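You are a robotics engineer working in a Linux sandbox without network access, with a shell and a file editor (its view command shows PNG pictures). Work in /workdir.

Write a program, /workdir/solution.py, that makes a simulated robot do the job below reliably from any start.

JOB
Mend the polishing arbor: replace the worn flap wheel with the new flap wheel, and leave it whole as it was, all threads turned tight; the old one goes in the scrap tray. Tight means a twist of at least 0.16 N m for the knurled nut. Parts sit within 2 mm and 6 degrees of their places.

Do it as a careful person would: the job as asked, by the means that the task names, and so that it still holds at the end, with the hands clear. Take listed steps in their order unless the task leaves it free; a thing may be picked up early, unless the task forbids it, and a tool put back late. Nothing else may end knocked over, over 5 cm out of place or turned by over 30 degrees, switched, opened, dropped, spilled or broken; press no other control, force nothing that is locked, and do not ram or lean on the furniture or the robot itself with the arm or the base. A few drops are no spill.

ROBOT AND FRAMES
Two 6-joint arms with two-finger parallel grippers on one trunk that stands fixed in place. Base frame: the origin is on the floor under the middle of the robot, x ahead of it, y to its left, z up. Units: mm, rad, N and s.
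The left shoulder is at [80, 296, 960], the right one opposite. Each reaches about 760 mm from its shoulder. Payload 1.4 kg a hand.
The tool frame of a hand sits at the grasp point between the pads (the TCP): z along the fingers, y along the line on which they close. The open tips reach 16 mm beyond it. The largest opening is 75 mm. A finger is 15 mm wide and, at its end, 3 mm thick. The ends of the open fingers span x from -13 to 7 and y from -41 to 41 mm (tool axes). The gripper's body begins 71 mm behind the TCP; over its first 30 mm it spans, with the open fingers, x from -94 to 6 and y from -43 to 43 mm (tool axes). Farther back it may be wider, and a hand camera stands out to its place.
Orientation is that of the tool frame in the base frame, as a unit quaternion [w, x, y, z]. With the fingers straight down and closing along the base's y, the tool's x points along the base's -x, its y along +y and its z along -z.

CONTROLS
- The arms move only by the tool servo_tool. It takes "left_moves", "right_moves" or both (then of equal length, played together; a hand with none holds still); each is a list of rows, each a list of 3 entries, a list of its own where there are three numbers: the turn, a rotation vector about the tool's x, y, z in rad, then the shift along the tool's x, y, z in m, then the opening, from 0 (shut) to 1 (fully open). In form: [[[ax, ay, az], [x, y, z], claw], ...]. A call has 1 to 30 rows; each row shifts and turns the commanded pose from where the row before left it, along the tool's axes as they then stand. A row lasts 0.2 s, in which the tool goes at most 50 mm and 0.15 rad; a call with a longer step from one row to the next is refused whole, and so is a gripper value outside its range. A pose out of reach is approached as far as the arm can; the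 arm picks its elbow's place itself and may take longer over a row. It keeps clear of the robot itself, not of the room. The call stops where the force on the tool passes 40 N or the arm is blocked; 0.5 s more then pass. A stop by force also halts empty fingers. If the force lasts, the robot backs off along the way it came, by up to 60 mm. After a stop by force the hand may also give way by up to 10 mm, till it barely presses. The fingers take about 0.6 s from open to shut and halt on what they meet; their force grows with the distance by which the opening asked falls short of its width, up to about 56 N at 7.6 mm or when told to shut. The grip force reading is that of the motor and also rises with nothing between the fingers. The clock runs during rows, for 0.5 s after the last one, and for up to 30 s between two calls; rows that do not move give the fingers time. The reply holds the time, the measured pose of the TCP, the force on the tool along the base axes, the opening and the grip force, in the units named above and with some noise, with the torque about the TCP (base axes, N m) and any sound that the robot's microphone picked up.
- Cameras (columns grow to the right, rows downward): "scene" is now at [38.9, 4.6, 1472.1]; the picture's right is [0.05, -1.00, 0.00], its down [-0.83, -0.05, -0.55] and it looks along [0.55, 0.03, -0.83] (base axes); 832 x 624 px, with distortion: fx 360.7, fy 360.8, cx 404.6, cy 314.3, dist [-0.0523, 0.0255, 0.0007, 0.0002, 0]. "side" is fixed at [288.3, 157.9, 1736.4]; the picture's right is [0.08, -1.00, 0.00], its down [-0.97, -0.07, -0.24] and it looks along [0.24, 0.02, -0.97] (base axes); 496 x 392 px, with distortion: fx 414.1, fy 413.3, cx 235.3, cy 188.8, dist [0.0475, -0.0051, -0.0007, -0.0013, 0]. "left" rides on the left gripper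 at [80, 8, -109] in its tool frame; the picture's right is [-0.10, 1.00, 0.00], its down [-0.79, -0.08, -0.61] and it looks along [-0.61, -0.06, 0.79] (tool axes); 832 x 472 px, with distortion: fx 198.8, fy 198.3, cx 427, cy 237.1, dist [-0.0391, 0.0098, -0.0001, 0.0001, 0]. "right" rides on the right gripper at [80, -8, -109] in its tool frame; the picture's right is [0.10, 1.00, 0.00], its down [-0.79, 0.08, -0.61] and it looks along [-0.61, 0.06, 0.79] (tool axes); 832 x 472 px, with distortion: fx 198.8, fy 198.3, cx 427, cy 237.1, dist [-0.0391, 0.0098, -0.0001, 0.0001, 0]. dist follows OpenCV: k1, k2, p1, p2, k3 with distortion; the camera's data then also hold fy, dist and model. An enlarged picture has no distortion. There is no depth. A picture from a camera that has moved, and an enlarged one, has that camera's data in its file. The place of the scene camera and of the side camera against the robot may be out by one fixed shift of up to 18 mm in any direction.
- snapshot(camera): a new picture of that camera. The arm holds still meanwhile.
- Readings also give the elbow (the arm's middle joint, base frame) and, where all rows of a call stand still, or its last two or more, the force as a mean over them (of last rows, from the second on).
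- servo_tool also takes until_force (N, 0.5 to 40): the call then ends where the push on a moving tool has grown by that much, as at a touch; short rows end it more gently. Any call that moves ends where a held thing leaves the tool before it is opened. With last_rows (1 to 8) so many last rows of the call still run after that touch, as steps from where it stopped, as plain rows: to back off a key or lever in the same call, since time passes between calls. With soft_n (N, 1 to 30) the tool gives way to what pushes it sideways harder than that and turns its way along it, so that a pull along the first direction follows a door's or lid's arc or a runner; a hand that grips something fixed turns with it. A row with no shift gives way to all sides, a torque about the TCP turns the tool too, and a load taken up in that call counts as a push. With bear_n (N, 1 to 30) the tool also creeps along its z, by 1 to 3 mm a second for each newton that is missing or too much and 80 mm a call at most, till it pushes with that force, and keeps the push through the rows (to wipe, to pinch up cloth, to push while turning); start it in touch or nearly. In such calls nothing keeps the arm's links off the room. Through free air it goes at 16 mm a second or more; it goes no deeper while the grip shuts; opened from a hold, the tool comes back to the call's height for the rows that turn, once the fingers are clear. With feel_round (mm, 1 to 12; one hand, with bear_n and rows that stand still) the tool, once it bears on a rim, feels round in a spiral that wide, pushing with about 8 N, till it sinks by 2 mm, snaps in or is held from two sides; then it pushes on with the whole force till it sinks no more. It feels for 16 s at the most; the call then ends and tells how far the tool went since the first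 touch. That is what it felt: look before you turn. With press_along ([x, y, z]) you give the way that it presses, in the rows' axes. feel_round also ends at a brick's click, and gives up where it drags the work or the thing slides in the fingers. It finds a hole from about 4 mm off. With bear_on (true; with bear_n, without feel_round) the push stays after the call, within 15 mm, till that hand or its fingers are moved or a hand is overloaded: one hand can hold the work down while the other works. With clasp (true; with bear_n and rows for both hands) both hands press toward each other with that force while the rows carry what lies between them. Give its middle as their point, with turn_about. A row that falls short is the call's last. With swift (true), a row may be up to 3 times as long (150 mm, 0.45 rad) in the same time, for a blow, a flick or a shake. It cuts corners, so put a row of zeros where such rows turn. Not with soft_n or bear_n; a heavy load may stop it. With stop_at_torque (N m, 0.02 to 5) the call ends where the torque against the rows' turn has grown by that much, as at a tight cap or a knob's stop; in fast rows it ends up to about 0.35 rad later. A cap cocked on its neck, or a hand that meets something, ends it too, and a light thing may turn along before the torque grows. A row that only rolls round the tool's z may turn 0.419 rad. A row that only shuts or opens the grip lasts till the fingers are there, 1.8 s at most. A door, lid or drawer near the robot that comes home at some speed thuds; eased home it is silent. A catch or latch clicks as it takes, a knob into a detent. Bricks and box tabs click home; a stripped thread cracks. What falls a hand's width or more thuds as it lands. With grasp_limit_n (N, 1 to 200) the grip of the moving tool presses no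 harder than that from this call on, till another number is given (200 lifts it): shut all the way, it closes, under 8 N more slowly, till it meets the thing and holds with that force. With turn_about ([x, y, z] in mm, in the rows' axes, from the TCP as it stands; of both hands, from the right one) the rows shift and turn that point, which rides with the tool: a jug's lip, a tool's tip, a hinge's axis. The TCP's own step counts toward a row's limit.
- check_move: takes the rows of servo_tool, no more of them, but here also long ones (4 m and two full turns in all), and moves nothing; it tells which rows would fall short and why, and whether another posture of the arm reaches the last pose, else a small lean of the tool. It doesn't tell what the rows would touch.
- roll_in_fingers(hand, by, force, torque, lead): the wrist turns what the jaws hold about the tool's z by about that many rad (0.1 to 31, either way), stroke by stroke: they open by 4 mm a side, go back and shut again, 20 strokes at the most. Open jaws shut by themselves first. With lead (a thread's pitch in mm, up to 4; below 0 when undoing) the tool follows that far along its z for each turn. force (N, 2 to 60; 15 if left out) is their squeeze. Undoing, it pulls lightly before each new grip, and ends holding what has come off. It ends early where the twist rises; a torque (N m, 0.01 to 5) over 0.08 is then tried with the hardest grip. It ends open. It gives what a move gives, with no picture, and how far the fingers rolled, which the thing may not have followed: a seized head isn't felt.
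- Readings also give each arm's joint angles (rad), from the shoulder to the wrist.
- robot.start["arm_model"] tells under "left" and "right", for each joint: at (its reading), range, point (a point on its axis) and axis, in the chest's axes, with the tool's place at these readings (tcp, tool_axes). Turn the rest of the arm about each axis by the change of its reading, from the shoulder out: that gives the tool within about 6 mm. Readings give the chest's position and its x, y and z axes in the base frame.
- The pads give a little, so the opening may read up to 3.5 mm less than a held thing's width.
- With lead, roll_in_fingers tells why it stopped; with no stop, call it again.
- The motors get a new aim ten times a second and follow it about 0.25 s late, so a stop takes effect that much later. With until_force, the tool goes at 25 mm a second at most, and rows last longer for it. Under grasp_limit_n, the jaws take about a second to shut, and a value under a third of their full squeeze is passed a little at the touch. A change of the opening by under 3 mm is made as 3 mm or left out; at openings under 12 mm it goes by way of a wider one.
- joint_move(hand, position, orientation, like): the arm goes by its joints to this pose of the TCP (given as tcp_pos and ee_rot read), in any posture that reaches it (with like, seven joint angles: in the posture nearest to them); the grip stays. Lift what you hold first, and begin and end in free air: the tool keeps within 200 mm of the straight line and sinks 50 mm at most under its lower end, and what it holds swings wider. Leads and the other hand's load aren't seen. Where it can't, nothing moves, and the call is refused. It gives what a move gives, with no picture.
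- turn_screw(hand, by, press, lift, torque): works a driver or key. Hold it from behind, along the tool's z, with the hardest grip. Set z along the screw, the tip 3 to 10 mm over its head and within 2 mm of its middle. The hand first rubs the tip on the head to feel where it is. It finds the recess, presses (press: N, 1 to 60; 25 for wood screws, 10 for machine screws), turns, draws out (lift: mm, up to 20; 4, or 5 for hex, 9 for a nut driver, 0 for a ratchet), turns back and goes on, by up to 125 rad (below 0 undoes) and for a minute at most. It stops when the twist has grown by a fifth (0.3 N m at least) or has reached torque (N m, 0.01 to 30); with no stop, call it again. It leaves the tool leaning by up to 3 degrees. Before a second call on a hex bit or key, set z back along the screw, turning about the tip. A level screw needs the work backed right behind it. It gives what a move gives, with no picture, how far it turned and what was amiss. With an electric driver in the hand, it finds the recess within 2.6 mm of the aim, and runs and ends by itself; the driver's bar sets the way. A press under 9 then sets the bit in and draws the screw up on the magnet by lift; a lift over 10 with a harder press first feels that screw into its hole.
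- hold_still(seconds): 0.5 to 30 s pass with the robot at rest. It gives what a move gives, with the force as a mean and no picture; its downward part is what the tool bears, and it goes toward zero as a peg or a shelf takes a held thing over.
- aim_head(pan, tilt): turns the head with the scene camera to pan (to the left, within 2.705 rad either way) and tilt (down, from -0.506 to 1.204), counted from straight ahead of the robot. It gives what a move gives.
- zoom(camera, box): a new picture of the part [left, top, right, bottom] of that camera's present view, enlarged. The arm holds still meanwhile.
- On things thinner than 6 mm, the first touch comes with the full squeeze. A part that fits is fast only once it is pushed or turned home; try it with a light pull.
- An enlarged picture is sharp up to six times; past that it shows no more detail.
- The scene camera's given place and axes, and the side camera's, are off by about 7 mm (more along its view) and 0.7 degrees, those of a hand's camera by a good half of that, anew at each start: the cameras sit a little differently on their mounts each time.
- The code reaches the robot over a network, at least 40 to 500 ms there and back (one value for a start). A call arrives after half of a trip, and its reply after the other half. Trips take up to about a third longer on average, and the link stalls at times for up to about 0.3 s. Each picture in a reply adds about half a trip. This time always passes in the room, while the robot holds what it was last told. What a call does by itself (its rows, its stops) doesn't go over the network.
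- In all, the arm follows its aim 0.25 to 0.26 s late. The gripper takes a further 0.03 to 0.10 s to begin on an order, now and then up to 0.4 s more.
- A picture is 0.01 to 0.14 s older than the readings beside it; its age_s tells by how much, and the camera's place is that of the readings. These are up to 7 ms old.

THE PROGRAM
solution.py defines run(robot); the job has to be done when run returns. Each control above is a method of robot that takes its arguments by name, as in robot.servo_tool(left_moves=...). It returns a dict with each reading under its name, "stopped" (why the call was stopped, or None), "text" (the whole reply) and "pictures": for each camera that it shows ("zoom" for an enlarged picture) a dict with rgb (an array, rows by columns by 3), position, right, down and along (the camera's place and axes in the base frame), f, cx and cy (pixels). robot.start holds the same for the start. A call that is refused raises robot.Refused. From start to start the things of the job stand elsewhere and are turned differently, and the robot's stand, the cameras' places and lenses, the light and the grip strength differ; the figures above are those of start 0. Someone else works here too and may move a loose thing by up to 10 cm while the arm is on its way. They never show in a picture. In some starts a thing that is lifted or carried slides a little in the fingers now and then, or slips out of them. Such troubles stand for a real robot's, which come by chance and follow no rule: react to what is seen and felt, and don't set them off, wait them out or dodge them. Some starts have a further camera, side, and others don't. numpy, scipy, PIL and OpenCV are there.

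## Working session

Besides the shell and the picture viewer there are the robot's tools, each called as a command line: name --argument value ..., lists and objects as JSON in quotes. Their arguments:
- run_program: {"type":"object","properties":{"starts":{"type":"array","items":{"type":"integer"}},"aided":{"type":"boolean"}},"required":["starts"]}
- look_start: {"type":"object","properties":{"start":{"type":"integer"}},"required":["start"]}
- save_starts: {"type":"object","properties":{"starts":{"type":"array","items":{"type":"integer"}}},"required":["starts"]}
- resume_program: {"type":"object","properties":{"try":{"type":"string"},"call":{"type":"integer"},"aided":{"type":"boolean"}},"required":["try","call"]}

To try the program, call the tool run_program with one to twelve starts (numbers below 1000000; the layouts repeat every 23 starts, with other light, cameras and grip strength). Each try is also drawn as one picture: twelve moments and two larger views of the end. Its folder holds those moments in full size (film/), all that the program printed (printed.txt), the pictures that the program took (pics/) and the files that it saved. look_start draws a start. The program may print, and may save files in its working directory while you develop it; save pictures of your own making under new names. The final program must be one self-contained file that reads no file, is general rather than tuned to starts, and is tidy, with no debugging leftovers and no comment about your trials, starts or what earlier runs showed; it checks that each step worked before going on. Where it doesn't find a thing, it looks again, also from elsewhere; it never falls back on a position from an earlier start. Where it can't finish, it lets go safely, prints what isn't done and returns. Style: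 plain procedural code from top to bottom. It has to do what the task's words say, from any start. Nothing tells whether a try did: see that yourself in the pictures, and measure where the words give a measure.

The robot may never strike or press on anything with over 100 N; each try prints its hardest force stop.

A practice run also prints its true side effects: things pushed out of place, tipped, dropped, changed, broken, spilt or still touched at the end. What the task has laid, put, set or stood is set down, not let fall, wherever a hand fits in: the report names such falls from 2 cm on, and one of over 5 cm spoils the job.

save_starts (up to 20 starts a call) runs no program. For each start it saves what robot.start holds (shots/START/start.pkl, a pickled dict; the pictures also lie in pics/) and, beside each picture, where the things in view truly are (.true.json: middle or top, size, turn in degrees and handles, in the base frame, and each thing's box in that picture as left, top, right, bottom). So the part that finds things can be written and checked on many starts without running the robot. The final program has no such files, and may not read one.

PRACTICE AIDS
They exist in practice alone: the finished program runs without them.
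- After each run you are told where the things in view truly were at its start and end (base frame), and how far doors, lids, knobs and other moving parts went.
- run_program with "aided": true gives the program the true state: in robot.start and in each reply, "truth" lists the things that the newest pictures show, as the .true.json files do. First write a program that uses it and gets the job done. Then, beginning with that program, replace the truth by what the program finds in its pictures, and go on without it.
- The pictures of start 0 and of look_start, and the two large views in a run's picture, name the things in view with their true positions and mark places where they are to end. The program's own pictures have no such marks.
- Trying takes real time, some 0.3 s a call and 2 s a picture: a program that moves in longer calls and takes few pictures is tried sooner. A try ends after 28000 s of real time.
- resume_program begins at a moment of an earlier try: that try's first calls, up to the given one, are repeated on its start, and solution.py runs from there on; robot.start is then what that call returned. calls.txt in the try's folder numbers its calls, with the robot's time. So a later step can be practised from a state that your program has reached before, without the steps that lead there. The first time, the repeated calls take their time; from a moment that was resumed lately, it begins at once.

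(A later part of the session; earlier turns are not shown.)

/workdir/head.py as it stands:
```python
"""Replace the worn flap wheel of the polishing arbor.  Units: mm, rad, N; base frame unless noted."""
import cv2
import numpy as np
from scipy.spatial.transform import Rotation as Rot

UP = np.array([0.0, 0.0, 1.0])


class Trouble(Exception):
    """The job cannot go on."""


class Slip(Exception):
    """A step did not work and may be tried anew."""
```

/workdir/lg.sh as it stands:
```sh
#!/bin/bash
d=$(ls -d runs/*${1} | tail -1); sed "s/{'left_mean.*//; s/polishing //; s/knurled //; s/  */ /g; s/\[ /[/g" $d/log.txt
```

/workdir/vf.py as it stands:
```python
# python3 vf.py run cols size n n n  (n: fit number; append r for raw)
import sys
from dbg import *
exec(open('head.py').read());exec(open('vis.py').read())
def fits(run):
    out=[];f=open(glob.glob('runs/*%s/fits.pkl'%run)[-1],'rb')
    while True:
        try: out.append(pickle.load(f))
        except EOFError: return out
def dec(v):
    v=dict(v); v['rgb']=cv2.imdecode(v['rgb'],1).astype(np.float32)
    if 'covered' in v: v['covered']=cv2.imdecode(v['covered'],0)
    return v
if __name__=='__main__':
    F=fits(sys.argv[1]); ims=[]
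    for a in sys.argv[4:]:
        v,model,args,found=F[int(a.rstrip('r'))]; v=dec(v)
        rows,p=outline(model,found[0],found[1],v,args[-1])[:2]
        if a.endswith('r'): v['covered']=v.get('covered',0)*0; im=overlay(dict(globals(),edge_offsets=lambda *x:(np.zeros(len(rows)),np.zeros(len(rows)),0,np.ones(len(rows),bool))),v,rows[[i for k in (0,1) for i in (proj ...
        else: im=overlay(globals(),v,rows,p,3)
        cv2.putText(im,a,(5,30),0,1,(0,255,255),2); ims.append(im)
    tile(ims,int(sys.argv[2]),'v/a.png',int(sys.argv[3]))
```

run_program --starts '[0,5,6,9]' --aided true

```text
start 0: the program crashed; ended at 659 s after 317 calls; force stops 0; side effects: none; picture: runs/018_start0/film.png
truly, at the start (base frame, mm): polishing arbor middle [451.0, 165.0, 804.0], turned -92.0 degrees; new flap wheel middle [591.0, 58.0, 755.0], turned 146.0 degrees; fleece wheel middle [451.0, 165.0, 832.0], turned -92.0 degrees; arbor flange middle [451.0, 165.0, 847.0], turned -92.0 degrees; knurled nut middle [451.0, 165.0, 861.0], turned -92.0 degrees; worn flap wheel middle [451.0, 165.0, 807.0], turned -92.0 degrees; scrap tray top [535.0, -110.0, 744.0], turned -90.0 degrees; scrap tray middle [535.0, -110.0, 757.0], turned -90.0 degrees; small flap wheel middle [555.0, -260.0, 750.0], turned -103.0 degrees
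truly, at the end (base frame, mm): polishing arbor middle [450.0, 167.0, 804.0], turned -87.0 degrees; new flap wheel middle [450.0, 167.0, 807.0], turned 143.0 degrees; fleece wheel middle [450.0, 167.0, 832.0], turned -87.0 degrees; arbor flange middle [431.0, 423.0, 745.0], turned -54.0 degrees; knurled nut middle [441.0, 304.0, 748.0], turned 54.0 degrees; worn flap wheel middle [541.0, -113.0, 759.0], turned -100.0 degrees; scrap tray top [535.0, -110.0, 744.0], turned -90.0 degrees; polishing compound bar middle [475.0, 580.0, 750.0], turned -79.0 degrees
Traceback (most recent call last):
  File "solution.py", line 1269, in bring
    hand = next((hand for hand in S['hands'] if hand['held']), None) or fetch(name, taker, least)
                                                                        ~~~~~^^^^^^^^^^^^^^^^^^^^
  File "solution.py", line 1241, in fetch
    pick_up(hand, name, lean)
    ~~~~~~~^^^^^^^^^^^^^^^^^^
  File "solution.py", line 948, in pick_up
    foot = locate(hand, part, foot, across, 0.8 * part['crisp'])[0]
           ~~~~~~^^^^^^^^^^^^^^^^^^^^^^^^^^^^^^^^^^^^^^^^^^^^^^^
  File "solution.py", line 886, in locate
    raise Slip('a thing is not where it was')
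<run_path>.Slip: a thing is not where it was

During handling of the above exception, another exception occurred:

Traceback (most recent call last):
  File "solution.py", line 1298, in run
    bring(name, goal)
    ~~~~~^^^^^^^^^^^^
  File "solution.py", line 1273, in bring
    recover(name, slip)
    ~~~~~~~^^^^^^^^^^^^
  File "solution.py", line 1227, in recover
    survey(None if holding else name)
    ~~~~~~^^^^^^^^^^^^^^^^^^^^^^^^^^^
  File "solution.py", line 864, in survey
    raise Trouble('not found: ' + ', '.join(missing))
<run_path>.Trouble: not found: worn wheel

start 5: the program crashed; ended at 453 s after 245 calls; force stops 0; side effects: none; picture: runs/018_start5/film.png
truly, at the start (base frame, mm): polishing arbor middle [366.0, 136.0, 804.0], turned -34.0 degrees; new flap wheel middle [470.0, -5.0, 755.0], turned -124.0 degrees; fleece wheel middle [366.0, 136.0, 832.0], turned -34.0 degrees; arbor flange middle [366.0, 136.0, 847.0], turned -34.0 degrees; knurled nut middle [366.0, 136.0, 861.0], turned -34.0 degrees; worn flap wheel middle [366.0, 136.0, 807.0], turned -34.0 degrees; scrap tray top [385.0, -260.0, 744.0], turned -90.0 degrees; polishing compound bar middle [325.0, 430.0, 750.0], turned -79.0 degrees; scrap tray middle [385.0, -260.0, 757.0], turned -90.0 degrees
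truly, at the end (base frame, mm): polishing arbor middle [366.0, 137.0, 804.0], turned -30.0 degrees; new flap wheel middle [508.0, -71.0, 755.0], turned -136.0 degrees; fleece wheel middle [468.0, 280.0, 750.0], turned -5.0 degrees; arbor flange middle [347.0, -17.0, 745.0], turned -50.0 degrees; knurled nut middle [354.0, 268.0, 748.0], turned 116.0 degrees; worn flap wheel middle [386.0, -262.0, 759.0], turned -88.0 degrees; scrap tray top [385.0, -260.0, 744.0], turned -90.0 degrees; polishing compound bar middle [325.0, 430.0, 750.0], turned -79.0 degrees; small flap wheel middle [405.0, -410.0, 750.0], turned -103.0 degrees; scrap tray middle [385.0, -260.0, 757.0], turned -90.0 degrees
Traceback (most recent call last):
  File "solution.py", line 1269, in bring
    hand = next((hand for hand in S['hands'] if hand['held']), None) or fetch(name, taker, least)
                                                                        ~~~~~^^^^^^^^^^^^^^^^^^^^
  File "solution.py", line 1241, in fetch
    pick_up(hand, name, lean)
    ~~~~~~~^^^^^^^^^^^^^^^^^^
  File "solution.py", line 948, in pick_up
    foot = locate(hand, part, foot, across, 0.8 * part['crisp'])[0]
           ~~~~~~^^^^^^^^^^^^^^^^^^^^^^^^^^^^^^^^^^^^^^^^^^^^^^^
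  File "solution.py", line 886, in locate
    raise Slip('a thing is not where it was')
<run_path>.Slip: a thing is not where it was

During handling of the above exception, another exception occurred:

Traceback (most recent call last):
  File "solution.py", line 1298, in run
    bring(name, goal)
    ~~~~~^^^^^^^^^^^^
  File "solution.py", line 1273, in bring
    recover(name, slip)
    ~~~~~~~^^^^^^^^^^^^
  File "solution.py", line 1227, in recover
    survey(None if holding else name)
    ~~~~~~^^^^^^^^^^^^^^^^^^^^^^^^^^^
  File "solution.py", line 864, in survey
    raise Trouble('not found: ' + ', '.join(missing))
<run_path>.Trouble: not found: tray, worn wheel

start 6: the program crashed; ended at 127 s after 138 calls; force stops 0; side effects: none; picture: runs/018_start6/film.png
truly, at the start (base frame, mm): polishing arbor middle [516.0, 34.0, 804.0], turned -77.0 degrees; new flap wheel middle [471.0, 253.0, 755.0], turned 8.0 degrees; fleece wheel middle [516.0, 34.0, 832.0], turned -77.0 degrees; arbor flange middle [516.0, 34.0, 847.0], turned -77.0 degrees; knurled nut middle [516.0, 34.0, 861.0], turned -77.0 degrees; worn flap wheel middle [516.0, 34.0, 807.0], turned -77.0 degrees; scrap tray top [485.0, -310.0, 744.0], turned -90.0 degrees; polishing compound bar middle [425.0, 380.0, 750.0], turned -79.0 degrees; scrap tray middle [485.0, -310.0, 757.0], turned -90.0 degrees
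truly, at the end (base frame, mm): polishing arbor middle [516.0, 34.0, 804.0], turned -77.0 degrees; new flap wheel middle [471.0, 253.0, 755.0], turned 8.0 degrees; fleece wheel middle [516.0, 34.0, 832.0], turned -70.0 degrees; arbor flange middle [516.0, 35.0, 847.0], turned 23.0 degrees; knurled nut middle [516.0, 34.0, 861.0], turned -77.0 degrees; worn flap wheel middle [517.0, 34.0, 807.0], turned -69.0 degrees; scrap tray top [485.0, -310.0, 744.0], turned -90.0 degrees; polishing compound bar middle [425.0, 380.0, 750.0], turned -79.0 degrees; small flap wheel middle [505.0, -460.0, 750.0], turned -103.0 degrees; scrap tray middle [485.0, -310.0, 757.0], turned -90.0 degrees
Traceback (most recent call last):
  File "solution.py", line 1269, in bring
    hand = next((hand for hand in S['hands'] if hand['held']), None) or fetch(name, taker, least)
                                                                        ~~~~~^^^^^^^^^^^^^^^^^^^^
  File "solution.py", line 1235, in fetch
    undo_nut(left)
    ~~~~~~~~^^^^^^
  File "solution.py", line 1180, in undo_nut
    stroke(hand, S['swing'], pose_at, 18 if S['rise'] - seated < 0.6 else 7)
    ~~~~~~^^^^^^^^^^^^^^^^^^^^^^^^^^^^^^^^^^^^^^^^^^^^^^^^^^^^^^^^^^^^^^^^^^
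  File "solution.py", line 1165, in stroke
    raise Slip('the fingers missed the nut')
<run_path>.Slip: the fingers missed the nut

During handling of the above exception, another exception occurred:

Traceback (most recent call last):
  File "solution.py", line 1298, in run
    bring(name, goal)
    ~~~~~^^^^^^^^^^^^
  File "solution.py", line 1273, in bring
    recover(name, slip)
    ~~~~~~~^^^^^^^^^^^^
  File "solution.py", line 1227, in recover
    survey(None if holding else name)
    ~~~~~~^^^^^^^^^^^^^^^^^^^^^^^^^^^
  File "solution.py", line 864, in survey
    raise Trouble('not found: ' + ', '.join(missing))
<run_path>.Trouble: not found: nut

start 9: the program crashed; ended at 846 s after 456 calls; force stops 0; side effects: none; picture: runs/018_start9/film.png
truly, at the start (base frame, mm): polishing arbor middle [524.0, 196.0, 804.0], turned -78.0 degrees; new flap wheel middle [663.0, 216.0, 755.0], turned -91.0 degrees; fleece wheel middle [524.0, 196.0, 832.0], turned -78.0 degrees; arbor flange middle [524.0, 196.0, 847.0], turned -78.0 degrees; knurled nut middle [524.0, 196.0, 861.0], turned -78.0 degrees; worn flap wheel middle [524.0, 196.0, 807.0], turned -78.0 degrees; scrap tray top [585.0, -160.0, 744.0], turned -90.0 degrees; polishing compound bar middle [525.0, 530.0, 750.0], turned -79.0 degrees; scrap tray middle [585.0, -160.0, 757.0], turned -90.0 degrees
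truly, at the end (base frame, mm): polishing arbor middle [525.0, 197.0, 804.0], turned -78.0 degrees; new flap wheel middle [525.0, 197.0, 807.0], turned -82.0 degrees; fleece wheel middle [525.0, 197.0, 832.0], turned -78.0 degrees; arbor flange middle [525.0, 197.0, 847.0], turned -78.0 degrees; knurled nut middle [525.0, 197.0, 861.0], turned 28.0 degrees; worn flap wheel middle [585.0, -153.0, 759.0], turned -112.0 degrees; scrap tray top [585.0, -160.0, 744.0], turned -90.0 degrees; polishing compound bar middle [525.0, 530.0, 750.0], turned -79.0 degrees
Traceback (most recent call last):
  File "solution.py", line 1301, in run
    survey()
    ~~~~~~^^
  File "solution.py", line 864, in survey
    raise Trouble('not found: ' + ', '.join(missing))
<run_path>.Trouble: not found: tray, worn wheel
```

```bash
cd /workdir; echo == 9; ./lg.sh 018_start9 | sed -n '/TAKE worn/,$p' | grep -vE "fit#|left |^ \. |^arbor" | cut -c1-150 | head -120
```

```text
== 9
TAKE worn wheel t 323.0
held worn wheel [3.63 -0.32 24.57] [-0.42 0.01 -0.91] 0.514
 truth worn wheel [524, 197, 814] y-77 t1; arbor [524, 197, 804] y-76 t0;
 truth worn wheel [525, 197, 895] y-77 t1; arbor [524, 197, 804] y-76 t0;
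held worn wheel [3.28 -0.74 24.95] [-0.42 0.02 -0.91] 0.597
held worn wheel [4.4 -0.06 23.79] [-0.42 0.02 -0.91] 0.45
PUT worn wheel [441.65 87.23 736.68] t 348.3
 truth worn wheel [439, 88, 755] y-94 t0;
PICK right worn wheel (np.float64(0.9327929823163202), 0.44) t 348.3
fingers right [-2.89 2.84 3.36] 0.958
SLIP worn wheel a thing is not where it was t 361.1
 truth worn wheel [520, 60, 755] y-94 t0; arbor [524, 197, 804] y-76 t0;
spot [528. 200. 740.] 0.895 -> [525.91 199.68 737.69] 0.894 0.912
tray [604. -172. 740. 0.] -> [590. -158. 740. 156.] 0.8 1.0
spot [572. 352. 740.] 0.938 -> [571.66 352.9 740.71] 0.915 0.948
spot [468. 4. 740.] 0.741 -> [463.73 4.86 743.01] 0.907 0.904
spot [664. 220. 740.] 0.787 -> [666.36 219.19 737.62] 0.823 0.788
spot [476. 328. 740.] 0.665 -> [472.81 327.44 745.06] 1.0 0.808
spot [520. 64. 740.] 0.802 -> [526.68 63.12 731.15] 0.625 0.751
SURVEY [524.37 199.07 740. ] [590. -158. 740. 156.] {'flange': array([572.18, 353.24, 740. ]), 'fleece wheel': array([465.48, 4.85, 740. ]), 'new whee
PICK right worn wheel (np.float64(0.806538363717569), 0.52) t 369.2
 truth worn wheel [520, 60, 755] y-94 t0;
 truth worn wheel [520, 60, 755] y-94 t0;
held worn wheel [6.32 0.62 21.41] [-0.49 -0.01 -0.87] 0.535
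 truth worn wheel [520, 55, 800] y-95 t1;
tray [590. -158. 740. 156.] -> [592. -162. 740. 472.] 0.856 0.934
 truth tray [585, -160, 757] y-90 t0;
held worn wheel [5.67 0.57 21.98] [-0.49 -0.01 -0.87] 0.538
PUT worn wheel [592.03 -161.72 743.49] t 398.3
 truth worn wheel [585, -153, 759] y-112 t0;
CHECKPOINT 4 t 398.3
 truth new wheel [663, 216, 755] y-91 t0;
 truth new wheel [663, 216, 755] y-91 t0;
held new wheel [6.82 -0.49 21.06] [-0.65 0.03 -0.76] 0.62
 truth new wheel [660, 215, 799] y-91 t1;
PUT ON new wheel t 417.6
held new wheel [6.62 -0.27 21.23] [-0.65 0.02 -0.76] 0.659
held new wheel [6.56 -0.4 21.4 ] [-0.65 0.02 -0.76] 0.621
miss [1.12 -1.69 133.37] [2.44 -0.56]
 truth new wheel [524, 195, 887] y-79 t1; arbor [524, 197, 804] y-76 t0;
held new wheel [6.58 -0.38 21.32] [-0.65 0.02 -0.76] 0.665
miss [-1.16 -1. 132.73] [1.19 -0.39]
 truth new wheel [522, 196, 886] y-80 t1; arbor [524, 197, 804] y-76 t0;
held new wheel [6.62 -0.35 21.31] [-0.65 0.02 -0.76] 0.618
miss [-0.23 0.31 133. ] [0.86 -0.24]
 truth new wheel [523, 197, 886] y-80 t1; arbor [524, 197, 804] y-76 t0;
held new wheel [6.54 -0.36 21.36] [-0.65 0.02 -0.76] 0.662
down [0.5 0.04 120.8 ] [0.71 -0.18]
 truth new wheel [523, 197, 874] y-80 t1; arbor [524, 197, 804] y-76 t0;
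 truth new wheel [524, 197, 808] y-80 t2; arbor [524, 197, 804] y-76 t0;
 truth new wheel [524, 197, 807] y-80 t0; arbor [524, 197, 804] y-76 t0;
CHECKPOINT 5 t 463.3
 truth fleece wheel [465, 2, 750] y-100 t0;
 truth fleece wheel [465, 2, 750] y-100 t0;
held fleece wheel [5.08 0.01 21.51] [-0.42 -0. -0.91] 0.846
 truth fleece wheel [466, 4, 802] y-100 t1;
PUT ON fleece wheel t 478.2
held fleece wheel [4.89 -0. 21.65] [-0.41 -0. -0.91] 0.875
held fleece wheel [4.71 0.1 21.95] [-0.41 -0.01 -0.91] 0.844
miss [0.07 0.83 131.25] [1.15 -0.45]
 truth fleece wheel [524, 198, 881] y-76 t1; arbor [524, 197, 804] y-76 t0;
held fleece wheel [4.7 0.17 21.91] [-0.41 -0.01 -0.91] 0.857
down [1.02 0.2 122.21] [-0.06 -0.37]
 truth fleece wheel [525, 197, 872] y-77 t0; arbor [524, 197, 804] y-76 t0;
 truth fleece wheel [525, 197, 832] y-77 t0; arbor [524, 197, 804] y-76 t0;
 truth fleece wheel [524, 197, 832] y-77 t0; arbor [524, 197, 804] y-76 t0;
CHECKPOINT 6 t 498.2
 truth flange [572, 351, 745] y-58 t0;
 truth flange [572, 351, 745] y-58 t0;
held flange [4.23 -0.09 18.15] [-0.42 -0. -0.91] 0.98
 truth flange [570, 351, 793] y-58 t1;
PUT ON flange t 512.6
held flange [3.92 -0.07 18.65] [-0.42 -0. -0.91] 0.99
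held flange [4.03 0.03 18.47] [-0.42 -0.01 -0.91] 0.939
miss [-0.52 -0.82 132.26] [1.03 -0.37]
 truth flange [523, 196, 878] y-77 t1; arbor [524, 197, 804] y-76 t0;
held flange [4.37 -0.04 18.08] [-0.42 -0. -0.91] 0.949
down [-0.59 -0.3 118.26] [1.06 -0.17]
 truth flange [524, 196, 863] y-77 t1; arbor [524, 197, 804] y-76 t0;
 truth flange [525, 197, 848] y-77 t0; arbor [524, 197, 804] y-76 t0;
 truth flange [524, 197, 847] y-77 t0; arbor [524, 197, 804] y-76 t0;
CHECKPOINT 7 t 537.1
 truth nut [476, 328, 748] y61 t0;
 truth nut [476, 328, 748] y61 t0;
held nut [3.1 -0.16 20.37] [-0.42 0.01 -0.91] 0.963
 truth nut [476, 328, 800] y61 t1;
PUT ON nut t 548.8
held nut [2.61 -0.14 21.05] [-0.41 0.01 -0.91] 0.988
held nut [2.56 0.02 21.05] [-0.41 -0. -0.91] 0.951
miss [0.07 -0.71 133.71] [0.62 -0.23]
 truth nut [525, 196, 881] y45 t1; arbor [524, 197, 804] y-76 t0;
held nut [3.08 -0.16 20.34] [-0.41 0.01 -0.91] 0.95
down [-1.42 0.28 123.66] [0.66 -0.09]
 truth nut [524, 197, 870] y44 t0; arbor [524, 197, 804] y-76 t0;
 truth nut [524, 197, 870] y44 t0; arbor [524, 197, 804] y-76 t0;
nut rise 9.871 off [0.09 -0.02 -0.07] 0.938
 truth nut [523, 197, 870] y44 t0; arbor [524, 197, 804] y-76 t0;
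CHECKPOINT 8 t 566.5
SCREW t 566.5
nut rise 10.054 off [1.31 -0.31 -1.12] 0.915
nut rise 9.883 off [-0.17 -1.35 -0.92] 0.829
nut rise 9.862 off [0.22 -0.1 -0.17] 0.927
nut rise 10.115 off [-0.23 0.65 -0.24] 0.89
 truth nut [525, 197, 870] y-76 t1; arbor [524, 197, 804] y-77 t1;
nut rise 9.996 off [0.19 0.17 -0.15] 0.881
 truth nut [524, 197, 870] y163 t0; arbor [524, 197, 804] y-77 t0;
nut rise 9.363 off [0.8 1.06 -0.76] 0.878
 truth nut [524, 197, 869] y42 t0; arbor [524, 197, 804] y-77 t0;
nut rise 8.771 off [-0.12 0.26 -0.06] 0.854
 truth nut [524, 197, 868] y-78 t0; arbor [524, 197, 804] y-77 t0;
nut rise 8.206 off [-0.22 0.32 -0.05] 0.875
 truth nut [524, 197, 868] y161 t0; arbor [524, 197, 804] y-77 t0;
nut rise 7.666 off [-0.12 0.25 -0.06] 0.863
 truth nut [524, 197, 867] y42 t0; arbor [524, 197, 804] y-77 t0;
nut rise 7.163 off [-0.16 0.3 -0.06] 0.875
 truth nut [524, 197, 867] y-79 t0; arbor [524, 197, 804] y-77 t0;
nut rise 6.779 off [-0.21 0.37 -0.07] 0.912
 truth nut [524, 197, 866] y161 t0; arbor [524, 197, 804] y-77 t0;
nut rise 6.502 off [0.72 1.23 -0.79] 0.85
 truth nut [524, 197, 866] y40 t0; arbor [524, 197, 804] y-77 t0;
```

```bash
cd /workdir; ./lg.sh 018_start9 | sed -n '/SCREW/,$p' | grep -vE "fit#|left |^arbor" | awk '/nut rise/{r=$3} r<2.2&&r>0' | cut -c1-150 | head -60; echo == 6; ./lg.sh 018_start6 | grep -vE "left " | cut -c1-170 | head -64 | tail -56
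```

```text
nut rise 1.549 off [0.37 0.99 -0.57] 0.902
 . 789.8 l [520.9 193.5 874.9] lag [-2.4 0.1 -2.2] [-0.1 0.5 0.2] w 46.0 F [-0.2 0.6 0.2] M [-0.05 0.03 0.01] 
 . 791.6 l [518.1 195.1 871.9] lag [48.4 -7.3 59.5] [-0.6 -13.7 0.6] w 29.0 F [2.5 -1.1 18.6] M [-0.01 -0.07 0.11] 
 truth nut [524, 197, 862] y143 t0; arbor [524, 197, 804] y-77 t0;
 . 792.8 l [517.3 196.7 871.4] lag [54.1 -9.8 60.1] [-1.4 -14.7 1. ] w 29.0 F [1.7 -0.9 18.8] M [-0.11 -0.33 0.16] 
 truth nut [524, 197, 862] y129 t0; arbor [524, 197, 804] y-77 t0;
 . 794.0 l [516.4 198.3 871.1] lag [57.1 -11.9 60.6] [-2.1 -15.3 0.8] w 29.0 F [2.7 -0.6 18.8] M [-0.01 -0.07 0.11] 
 truth nut [524, 197, 862] y115 t0; arbor [524, 197, 804] y-77 t0;
 . 795.2 l [516.9 199.7 870.9] lag [58.8 -13.5 60.7] [-2.5 -15.5 0.7] w 29.0 F [1.5 -0.9 18.6] M [-0.08 -0.05 0.08] 
 truth nut [524, 197, 862] y101 t0; arbor [524, 197, 804] y-77 t0;
 . 796.6 l [517.4 201.2 870.7] lag [55.7 -14.1 61.4] [-3. -15.1 0.4] w 29.0 F [-2.3 0.2 17. ] M [-0.07 -0.3 0.1 ] 
 truth nut [524, 197, 862] y87 t0; arbor [524, 197, 804] y-77 t0;
 . 797.8 l [518.2 202.8 870.7] lag [53.8 -15. 65.2] [-3.2 -14.8 0.2] w 29.0 F [-3.5 1.4 18. ] M [-0.07 -0.31 0.1 ] 
 truth nut [524, 197, 862] y72 t0; arbor [524, 197, 804] y-77 t0;
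 . 799.1 l [520. 204.2 871. ] lag [48.6 -15.3 64.7] [-3.6 -13.8 -0.2] w 29.0 F [-3.7 0.2 19.1] M [0.01 -0.12 0.08] 
 truth nut [524, 197, 861] y58 t0; arbor [524, 197, 804] y-77 t0;
 . 800.3 l [521.5 204.6 871. ] lag [40.9 -16.3 63.8] [-4. -12. 0.7] w 29.0 F [-3.5 -0.5 17.7] M [0.02 -0.31 0.19] 
 truth nut [524, 197, 861] y45 t0; arbor [524, 197, 804] y-77 t0;
 . 801.3 l [522.4 205.2 871.2] lag [37.6 -16.1 63.7] [-4.2 -11.3 1.1] w 29.0 F [-5.1 -1.1 16.6] M [0.11 -0.42 0.28] 
 truth nut [524, 197, 861] y39 t0; arbor [524, 197, 804] y-77 t0;
 . 806.5 l [520.7 192.2 875.7] lag [-2.8 0.7 2.4] [-0.6 -0.1 -0.3] w 47.0 F [-5.2 2.6 -1.5] M [-0.09 -0.01 -0.04] 
nut rise 0.997 off [-0.35 0.09 0.1 ] 0.878
 . 809.8 l [520.7 192.5 873.9] lag [-2.8 -0.5 -1.7] [-0. 0.7 0.1] w 47.0 F [-2.6 1. -0.5] M [0.04 0.01 0. ] 
 . 811.6 l [517.6 194.9 870.2] lag [47.7 -7.7 59.2] [-0.8 -13.6 2.3] w 29.0 F [2. -2. 18.9] M [0.13 -0.16 0.43] 
 truth nut [524, 197, 861] y29 t0; arbor [524, 197, 804] y-77 t0;
TIGHT [0.13 -0.16 0.43] t 811.6
 . 813.6 l [519.4 194.2 873.3] lag [-2.9 0.9 -4.8] [0.5 0.8 0.8] w 46.0 F [-3.4 0.3 -1.4] M [0.04 -0.06 0.03] 
nut rise 0.984 off [-1.11 -0.52 0.67] 0.915
 . 815.4 l [520.7 193. 954. ] lag [-1.9 -1.4 1. ] [-0. -0. 0.] w 46.0 F [-3.9 1.2 -3.5] M [-0.04 -0.04 -0.05] 
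 . 818.1 l [232. 468.2 1046.6] lag [0.3 -1.8 -1.3] [0. 0.7 0.3] w 46.0 F [-2.7 -1.7 -3.5] M [0.04 -0.03 0.07] 
 . 818.9 l [231.7 468.7 1046.5] lag [-0.3 0.5 -0.1] [0.1 0.1 0. ] w 46.0 F [-1. -2.2 -1.8] M [-0.04 0.03 0.02] 
spot [524. 200. 740.] 0.461 -> [525.62 199.7 738.61] 0.771 0.56
tray [604. -172. 740. 0.] -> [590. -158. 740. 156.] 0.522 1.0
spot [344. 296. 740.] 0.36 -> [342.43 307.12 721.2 ] 0.085 0.282
spot [344. 328. 740.] 0.358 -> [343.04 333.42 720.03] 0.067 0.288
spot [236. 112. 740.] 0.348 -> [232.4 109.19 760.88] 0.009 0.333
spot [364. -348. 740.] 0.347 -> [358.63 -338.56 761.48] 0.049 0.296
tray [604. -168. 740. 0.] -> [590. -156. 740. 156.] 0.517 1.0
spot [344. 300. 740.] 0.369 -> [344.23 307.4 719.21] 0.089 0.278
spot [208. 556. 740.] 0.363 -> [201.05 546.41 755.02] 0.0 0.362
spot [344. 364. 740.] 0.353 -> [348.35 376.09 731.04] 0.134 0.297
spot [344. 332. 740.] 0.349 -> [329.17 326.5 751.17] 0.062 0.294
tray [604. -176. 740. 0.] -> [588. -160. 740. 156.] 0.524 1.0
spot [340. 308. 740.] 0.354 -> [339.06 308.71 723.85] 0.08 0.288
spot [344. 260. 740.] 0.354 -> [342.79 264.62 716.37] 0.076 0.284
spot [232. 140. 740.] 0.353 -> [235.58 150.15 729.76] 0.004 0.337
spot [348. 180. 740.] 0.348 -> [335.45 172.77 753.98] 0.04 0.299
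 . 832.2 l [230.3 470.4 1038.4] lag [-0.6 -0.9 -1.5] [-0. 0.1 -0.2] w 46.0 F [-3. -2.6 -2.7] M [-0.01 0.01 -0.01] 
tray [620. -188. 740. 0.] -> [594. -198. 740. 160.] 0.506 1.0
spot [220. 416. 740.] 0.372 -> [216.05 412.46 727.57] 0.0 0.354
spot [224. 384. 740.] 0.359 -> [217.63 385.06 760.71] 0.0 0.345
spot [220. 316. 740.] 0.357 -> [215.7 320.57 747.54] 0.0 0.339
spot [220. 352. 740.] 0.354 -> [213.54 351.12 749.59] 0.0 0.332
 . 837.0 l [228.4 468.6 1039.5] lag [-1. -0.2 -0.6] [-0.5 0.2 -0.1] w 46.0 F [1.1 2.2 1.6] M [-0.06 0.02 -0.03] 
 . 837.8 l [228.4 468.6 1039.5] lag [0. 0. 0.] [0. 0. -0.1] w 46.0 F [-0.8 -0.2 0.1] M [-0.02 -0.02 -0.01] 
 . 840.4 r [230.3 -470.8 1038.6] lag [-0.6 0.5 -1.3] [-0.5 0.1 -0.4] w 73.8 F [0. 0.8 -1. ] M [-0.07 0.04 -0.02] 
tray [692. -140. 740. 0.] -> [654. -148. 740. 64.] 0.241 1.0
spot [236. -452. 740.] 0.422 -> [234.21 -461.14 763.99] 0.067 0.346
spot [272. -116. 740.] 0.386 -> [267.89 -118.16 749.1 ] 0.058 0.327
spot [244. -556. 740.] 0.382 -> [238.11 -546.97 763.54] 0.054 0.299
== 6
spot [488. 244. 740.] 0.678 -> [489.79 246.85 738.14] 0.844 0.809
SURVEY [532.54 27.06 740. ] [502. -318. 740. 156.] {'new wheel': array([488.64, 246.25, 740. ])} ['worn wheel', 'fleece wheel', 'flange', 'nut'] offset [0. 0. 0.] t 6.5
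 . 10.4 l [232.5 473.4 1039.4] lag [-0.1 0.3 -0.2] [-0. 0.1 0. ] w 75.0 F [-0.5 0. -0.2] M [0.02 -0.01 0.02] 
 . 15.4 l [525.4 30.2 912.7] lag [-4.2 5. 1.6] [0.3 0.3 1. ] w 75.0 F [-6.9 3.4 -1.7] M [0.02 0.06 0.06] 
 fit#2 [532.54 27.06 740. ] -> [511.4 42.42 742.69] [5.2 -1.94] 0.421
 fit#3 [511.4 42.42 742.69] -> [510.17 44.6 741.4 ] [6.4 -3.65] 0.404
 fit#4 [532.54 27.06 740. ] -> [510.72 42.71 742.93] [5.41 -2.05] 0.473
 fit#5 [510.72 42.71 742.93] -> [509.87 43.71 742.72] [5.96 -2.8 ] 0.431
SLIP nut a thing is not where it was t 15.4
 truth nut [516, 34, 861] y-77 t0; arbor [516, 34, 804] y-77 t0;
 . 17.5 l [525.7 29.8 913.2] lag [-3.9 4.6 2.1] [0.2 0.3 0.8] w 75.0 F [-4.5 3.6 -0.3] M [0.06 0.04 0.03] 
 . 18.5 l [525.4 31.2 948.8] lag [-1.2 1.9 -14. ] [0.7 1.2 0. ] w 75.0 F [-0.6 -0.1 -2.3] M [-0.06 -0.08 0. ] 
 . 21.7 l [230.4 470.4 1036.8] lag [-0.2 -0.9 -3.1] [0.3 -0.2 0.2] w 75.0 F [-1.4 -3. -1.9] M [0.02 -0.02 0.1 ] 
 . 22.5 l [229.5 470.9 1036.7] lag [-0.9 0.5 -0.1] [0.1 0. 0. ] w 75.0 F [1. -0.4 0.3] M [0.07 -0.04 0.09] 
 fit#6 [532. 28. 740.] -> [533.1 27.09 739.03] [-0. -0.] 0.694
spot [532. 28. 740.] 0.26 -> [533.1 27.09 739.03] 0.694 0.299
 fit#7 [516. 68. 740.] -> [533.65 76.13 724.68] [-0. -0.] 0.045
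spot [516. 68. 740.] 0.209 -> [533.65 76.13 724.68] 0.045 0.185
 fit#8 [532. -4. 740.] -> [543.5 -1.39 720.91] [-0. 0.] 0.142
spot [532. -4. 740.] 0.199 -> [543.5 -1.39 720.91] 0.142 0.175
 fit#9 [740. -84. 740.] -> [768.75 -77.11 721.13] [-0. -0.] 0.167
spot [740. -84. 740.] 0.189 -> [768.75 -77.11 721.13] 0.167 0.153
 fit#10 [532. 28. 740.] -> [532.6 27.06 739.9 ] [-0. -0.] 0.798
spot [532. 28. 740.] 0.418 -> [532.6 27.06 739.9 ] 0.798 0.451
tray [512. -332. 740. 0.] -> [502. -318. 740. 156.] 0.811 1.0
 fit#11 [488. 244. 740.] -> [489.7 246.81 738.24] [-0. -0.] 0.84
spot [488. 244. 740.] 0.696 -> [489.7 246.81 738.24] 0.84 0.805
 fit#12 [640. 32. 740.] -> [624.76 32.19 754.09] [0. -0.] 0.25
spot [640. 32. 740.] 0.322 -> [624.76 32.19 754.09] 0.25 0.301
 fit#13 [528. 256. 740.] -> [503.27 253.45 749.85] [0. 0.] 0.0
spot [528. 256. 740.] 0.218 -> [503.27 253.45 749.85] 0.0 0.104
 fit#14 [620. 56. 740.] -> [602.17 50.64 751.89] [0. -0.] 0.146
spot [620. 56. 740.] 0.207 -> [602.17 50.64 751.89] 0.146 0.228
 fit#15 [536. -464. 740.] -> [541.95 -476.58 726.2 ] [-0. -0.] 0.132
spot [536. -464. 740.] 0.192 -> [541.95 -476.58 726.2 ] 0.132 0.1
 fit#16 [532.54 27.06 740. ] -> [532.62 26.92 739.97] [-0. -0.] 0.784
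on arbor? nut 0.521
SURVEY [532.54 27.06 740. ] [502. -318. 740. 156.] {'new wheel': array([488.62, 246.24, 740. ])} ['worn wheel', 'fleece wheel', 'flange', 'nut'] offset [0. 0. 0.] t 22.5
 . 29.3 l [229.7 470.9 1036.7] lag [-0.7 0.5 -0.1] [0.2 0.1 0. ] w 75.0 F [-1.4 -1. 0.3] M [0.04 0.01 0.04] 
 . 34.3 l [529.1 29.2 913.1] lag [-0.5 4. 2. ] [0.1 -0. 0.7] w 75.0 F [-5.9 3. -1. ] M [0.01 0.01 0.05] 
 fit#17 [532.54 27.06 740. ] -> [511.68 42.43 743.07] [4.97 -1.98] 0.441
 fit#18 [511.68 42.43 743.07] -> [510.69 44.22 742.09] [5.91 -3.38] 0.386
 fit#19 [532.54 27.06 740. ] -> [511.06 44.94 741.89] [5.62 -4.24] 0.431
 fit#20 [511.06 44.94 741.89] -> [510.85 45.18 741.84] [5.73 -4.43] 0.435
SLIP nut a thing is not where it was t 34.3
 truth nut [516, 34, 861] y-77 t0; arbor [516, 34, 804] y-77 t0;
 . 36.1 l [529.1 29.1 913.2] lag [-0.5 3.9 2.1] [0.1 -0. 0.7] w 75.0 F [-3.7 3.3 -0.8] M [-0.04 0.01 0.06] 
 . 37.2 l [529.9 28.8 949.7] lag [-0.1 0.2 -13.1] [0.6 1.3 -0. ] w 75.0 F [6.5 -2.4 -0.6] M [0.01 0.05 -0.06] 
 . 40.5 l [229.6 470.6 1037.9] lag [-1. -0.7 -2. ] [0.4 -0.1 -0. ] w 75.0 F [-2.6 -3.3 -3.2] M [-0.02 -0.03 0.05] 
 . 41.2 l [229.3 471.1 1038.3] lag [-0.3 0.5 0.4] [-0.1 -0. 0.1] w 75.0 F [-1.7 -1.5 -1.6] M [-0.02 0.02 0. ] 
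 fit#21 [532. 28. 740.] -> [533.09 27.08 739.01] [-0. -0.] 0.692
spot [532. 28. 740.] 0.258 -> [533.09 27.08 739.01] 0.692 0.3
 fit#22 [516. 68. 740.] -> [533.79 76.16 724.21] [-0. -0.] 0.049
spot [516. 68. 740.] 0.206 -> [533.79 76.16 724.21] 0.049 0.188
 fit#23 [532. -4. 740.] -> [544.34 -1.26 719.33] [-0. 0.] 0.132
spot [532. -4. 740.] 0.198 -> [544.34 -1.26 719.33] 0.132 0.173
```

```bash
cd /workdir; ./lg.sh 018_start6 | grep -E "fingers|^arbor|nut rise|SLIP" | cut -c1-150; python3 vf.py 018_start6 4 440 2 4 5 5r;  for s in 0 5; do ./lg.sh 018_start$s | grep -B14 -E "^SLIP" | grep -vE "^ \. |  left" | cut -c1-150; done
```

```text
fingers left [-0.68 -1.94 3.71] 0.917
SLIP nut a thing is not where it was t 15.4
SLIP nut a thing is not where it was t 34.3
SLIP nut a thing is not where it was t 53.2
arbor [524.72 36.92 742.07] skew [-1.75 -4.46 0. ]
nut rise -7.757 off [-2.37 0.65 1.3 ] 0.806
arbor [516.61 39.26 734.23] skew [-1.2 -2.98 0. ]
nut rise -3.459 off [1.96 0.98 -1.29] 0.312
arbor [519.92 39.97 735.09] skew [-0.51 -1.23 0. ]
nut rise -5.189 off [1.18 -0.93 -0.77] 0.397
arbor [519.8 39.47 738.78] skew [1.76 -0.57 -0.02]
nut rise -8.774 off [0.04 0.45 0.24] 0.5
SLIP nut the fingers missed the nut t 92.3
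 truth fleece wheel [450, 167, 832] y-87 t0; arbor [450, 167, 804] y-87 t0;
CHECKPOINT 6 t 601.1
PICK left flange (np.float64(0.19614812014561797), 0.44) t 601.1
 fit#173 [499.56 387.32 740.82] -> [499.96 388.77 742.1 ] [-0.6 -0.55] 0.758
 fit#174 [499.96 388.77 742.1 ] -> [499.94 388.77 742.12] [-0.6 -0.59] 0.758
 truth flange [499, 388, 745] y-57 t0;
 fit#175 [499.14 387.99 742.07] -> [497.22 384.61 746.08] [-0.1 0.13] 0.0
 fit#176 [497.22 384.61 746.08] -> [497.17 384.59 746.16] [-0.17 0.23] 0.0
 fit#177 [499.14 387.99 742.07] -> [495.83 371.87 761.88] [0.05 0.11] 0.0
 fit#178 [495.83 371.87 761.88] -> [495.77 371.97 761.96] [0.06 0.22] 0.0
SLIP flange a thing is not where it was t 609.9
PUT worn wheel [389.85 -256.31 743.48] t 399.4
 truth worn wheel [386, -262, 759] y-88 t0;
CHECKPOINT 4 t 399.4
PICK left new wheel (np.float64(-0.6397897690747392), 0.44) t 399.4
 fit#123 [469.21 -4.62 740. ] -> [473.94 -19.66 755.66] [-0.34 1.9 ] 0.165
 fit#124 [473.94 -19.66 755.66] -> [473.53 -19.93 755.75] [0.46 2.42] 0.169
 fit#125 [469.21 -4.62 740. ] -> [487.15 -10.85 772.55] [4.64 -1.84] 0.173
 fit#126 [487.15 -10.85 772.55] -> [486.7 -11.27 773.3 ] [10.56 -3.91] 0.188
SLIP new wheel a thing is not where it was t 411.2
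```

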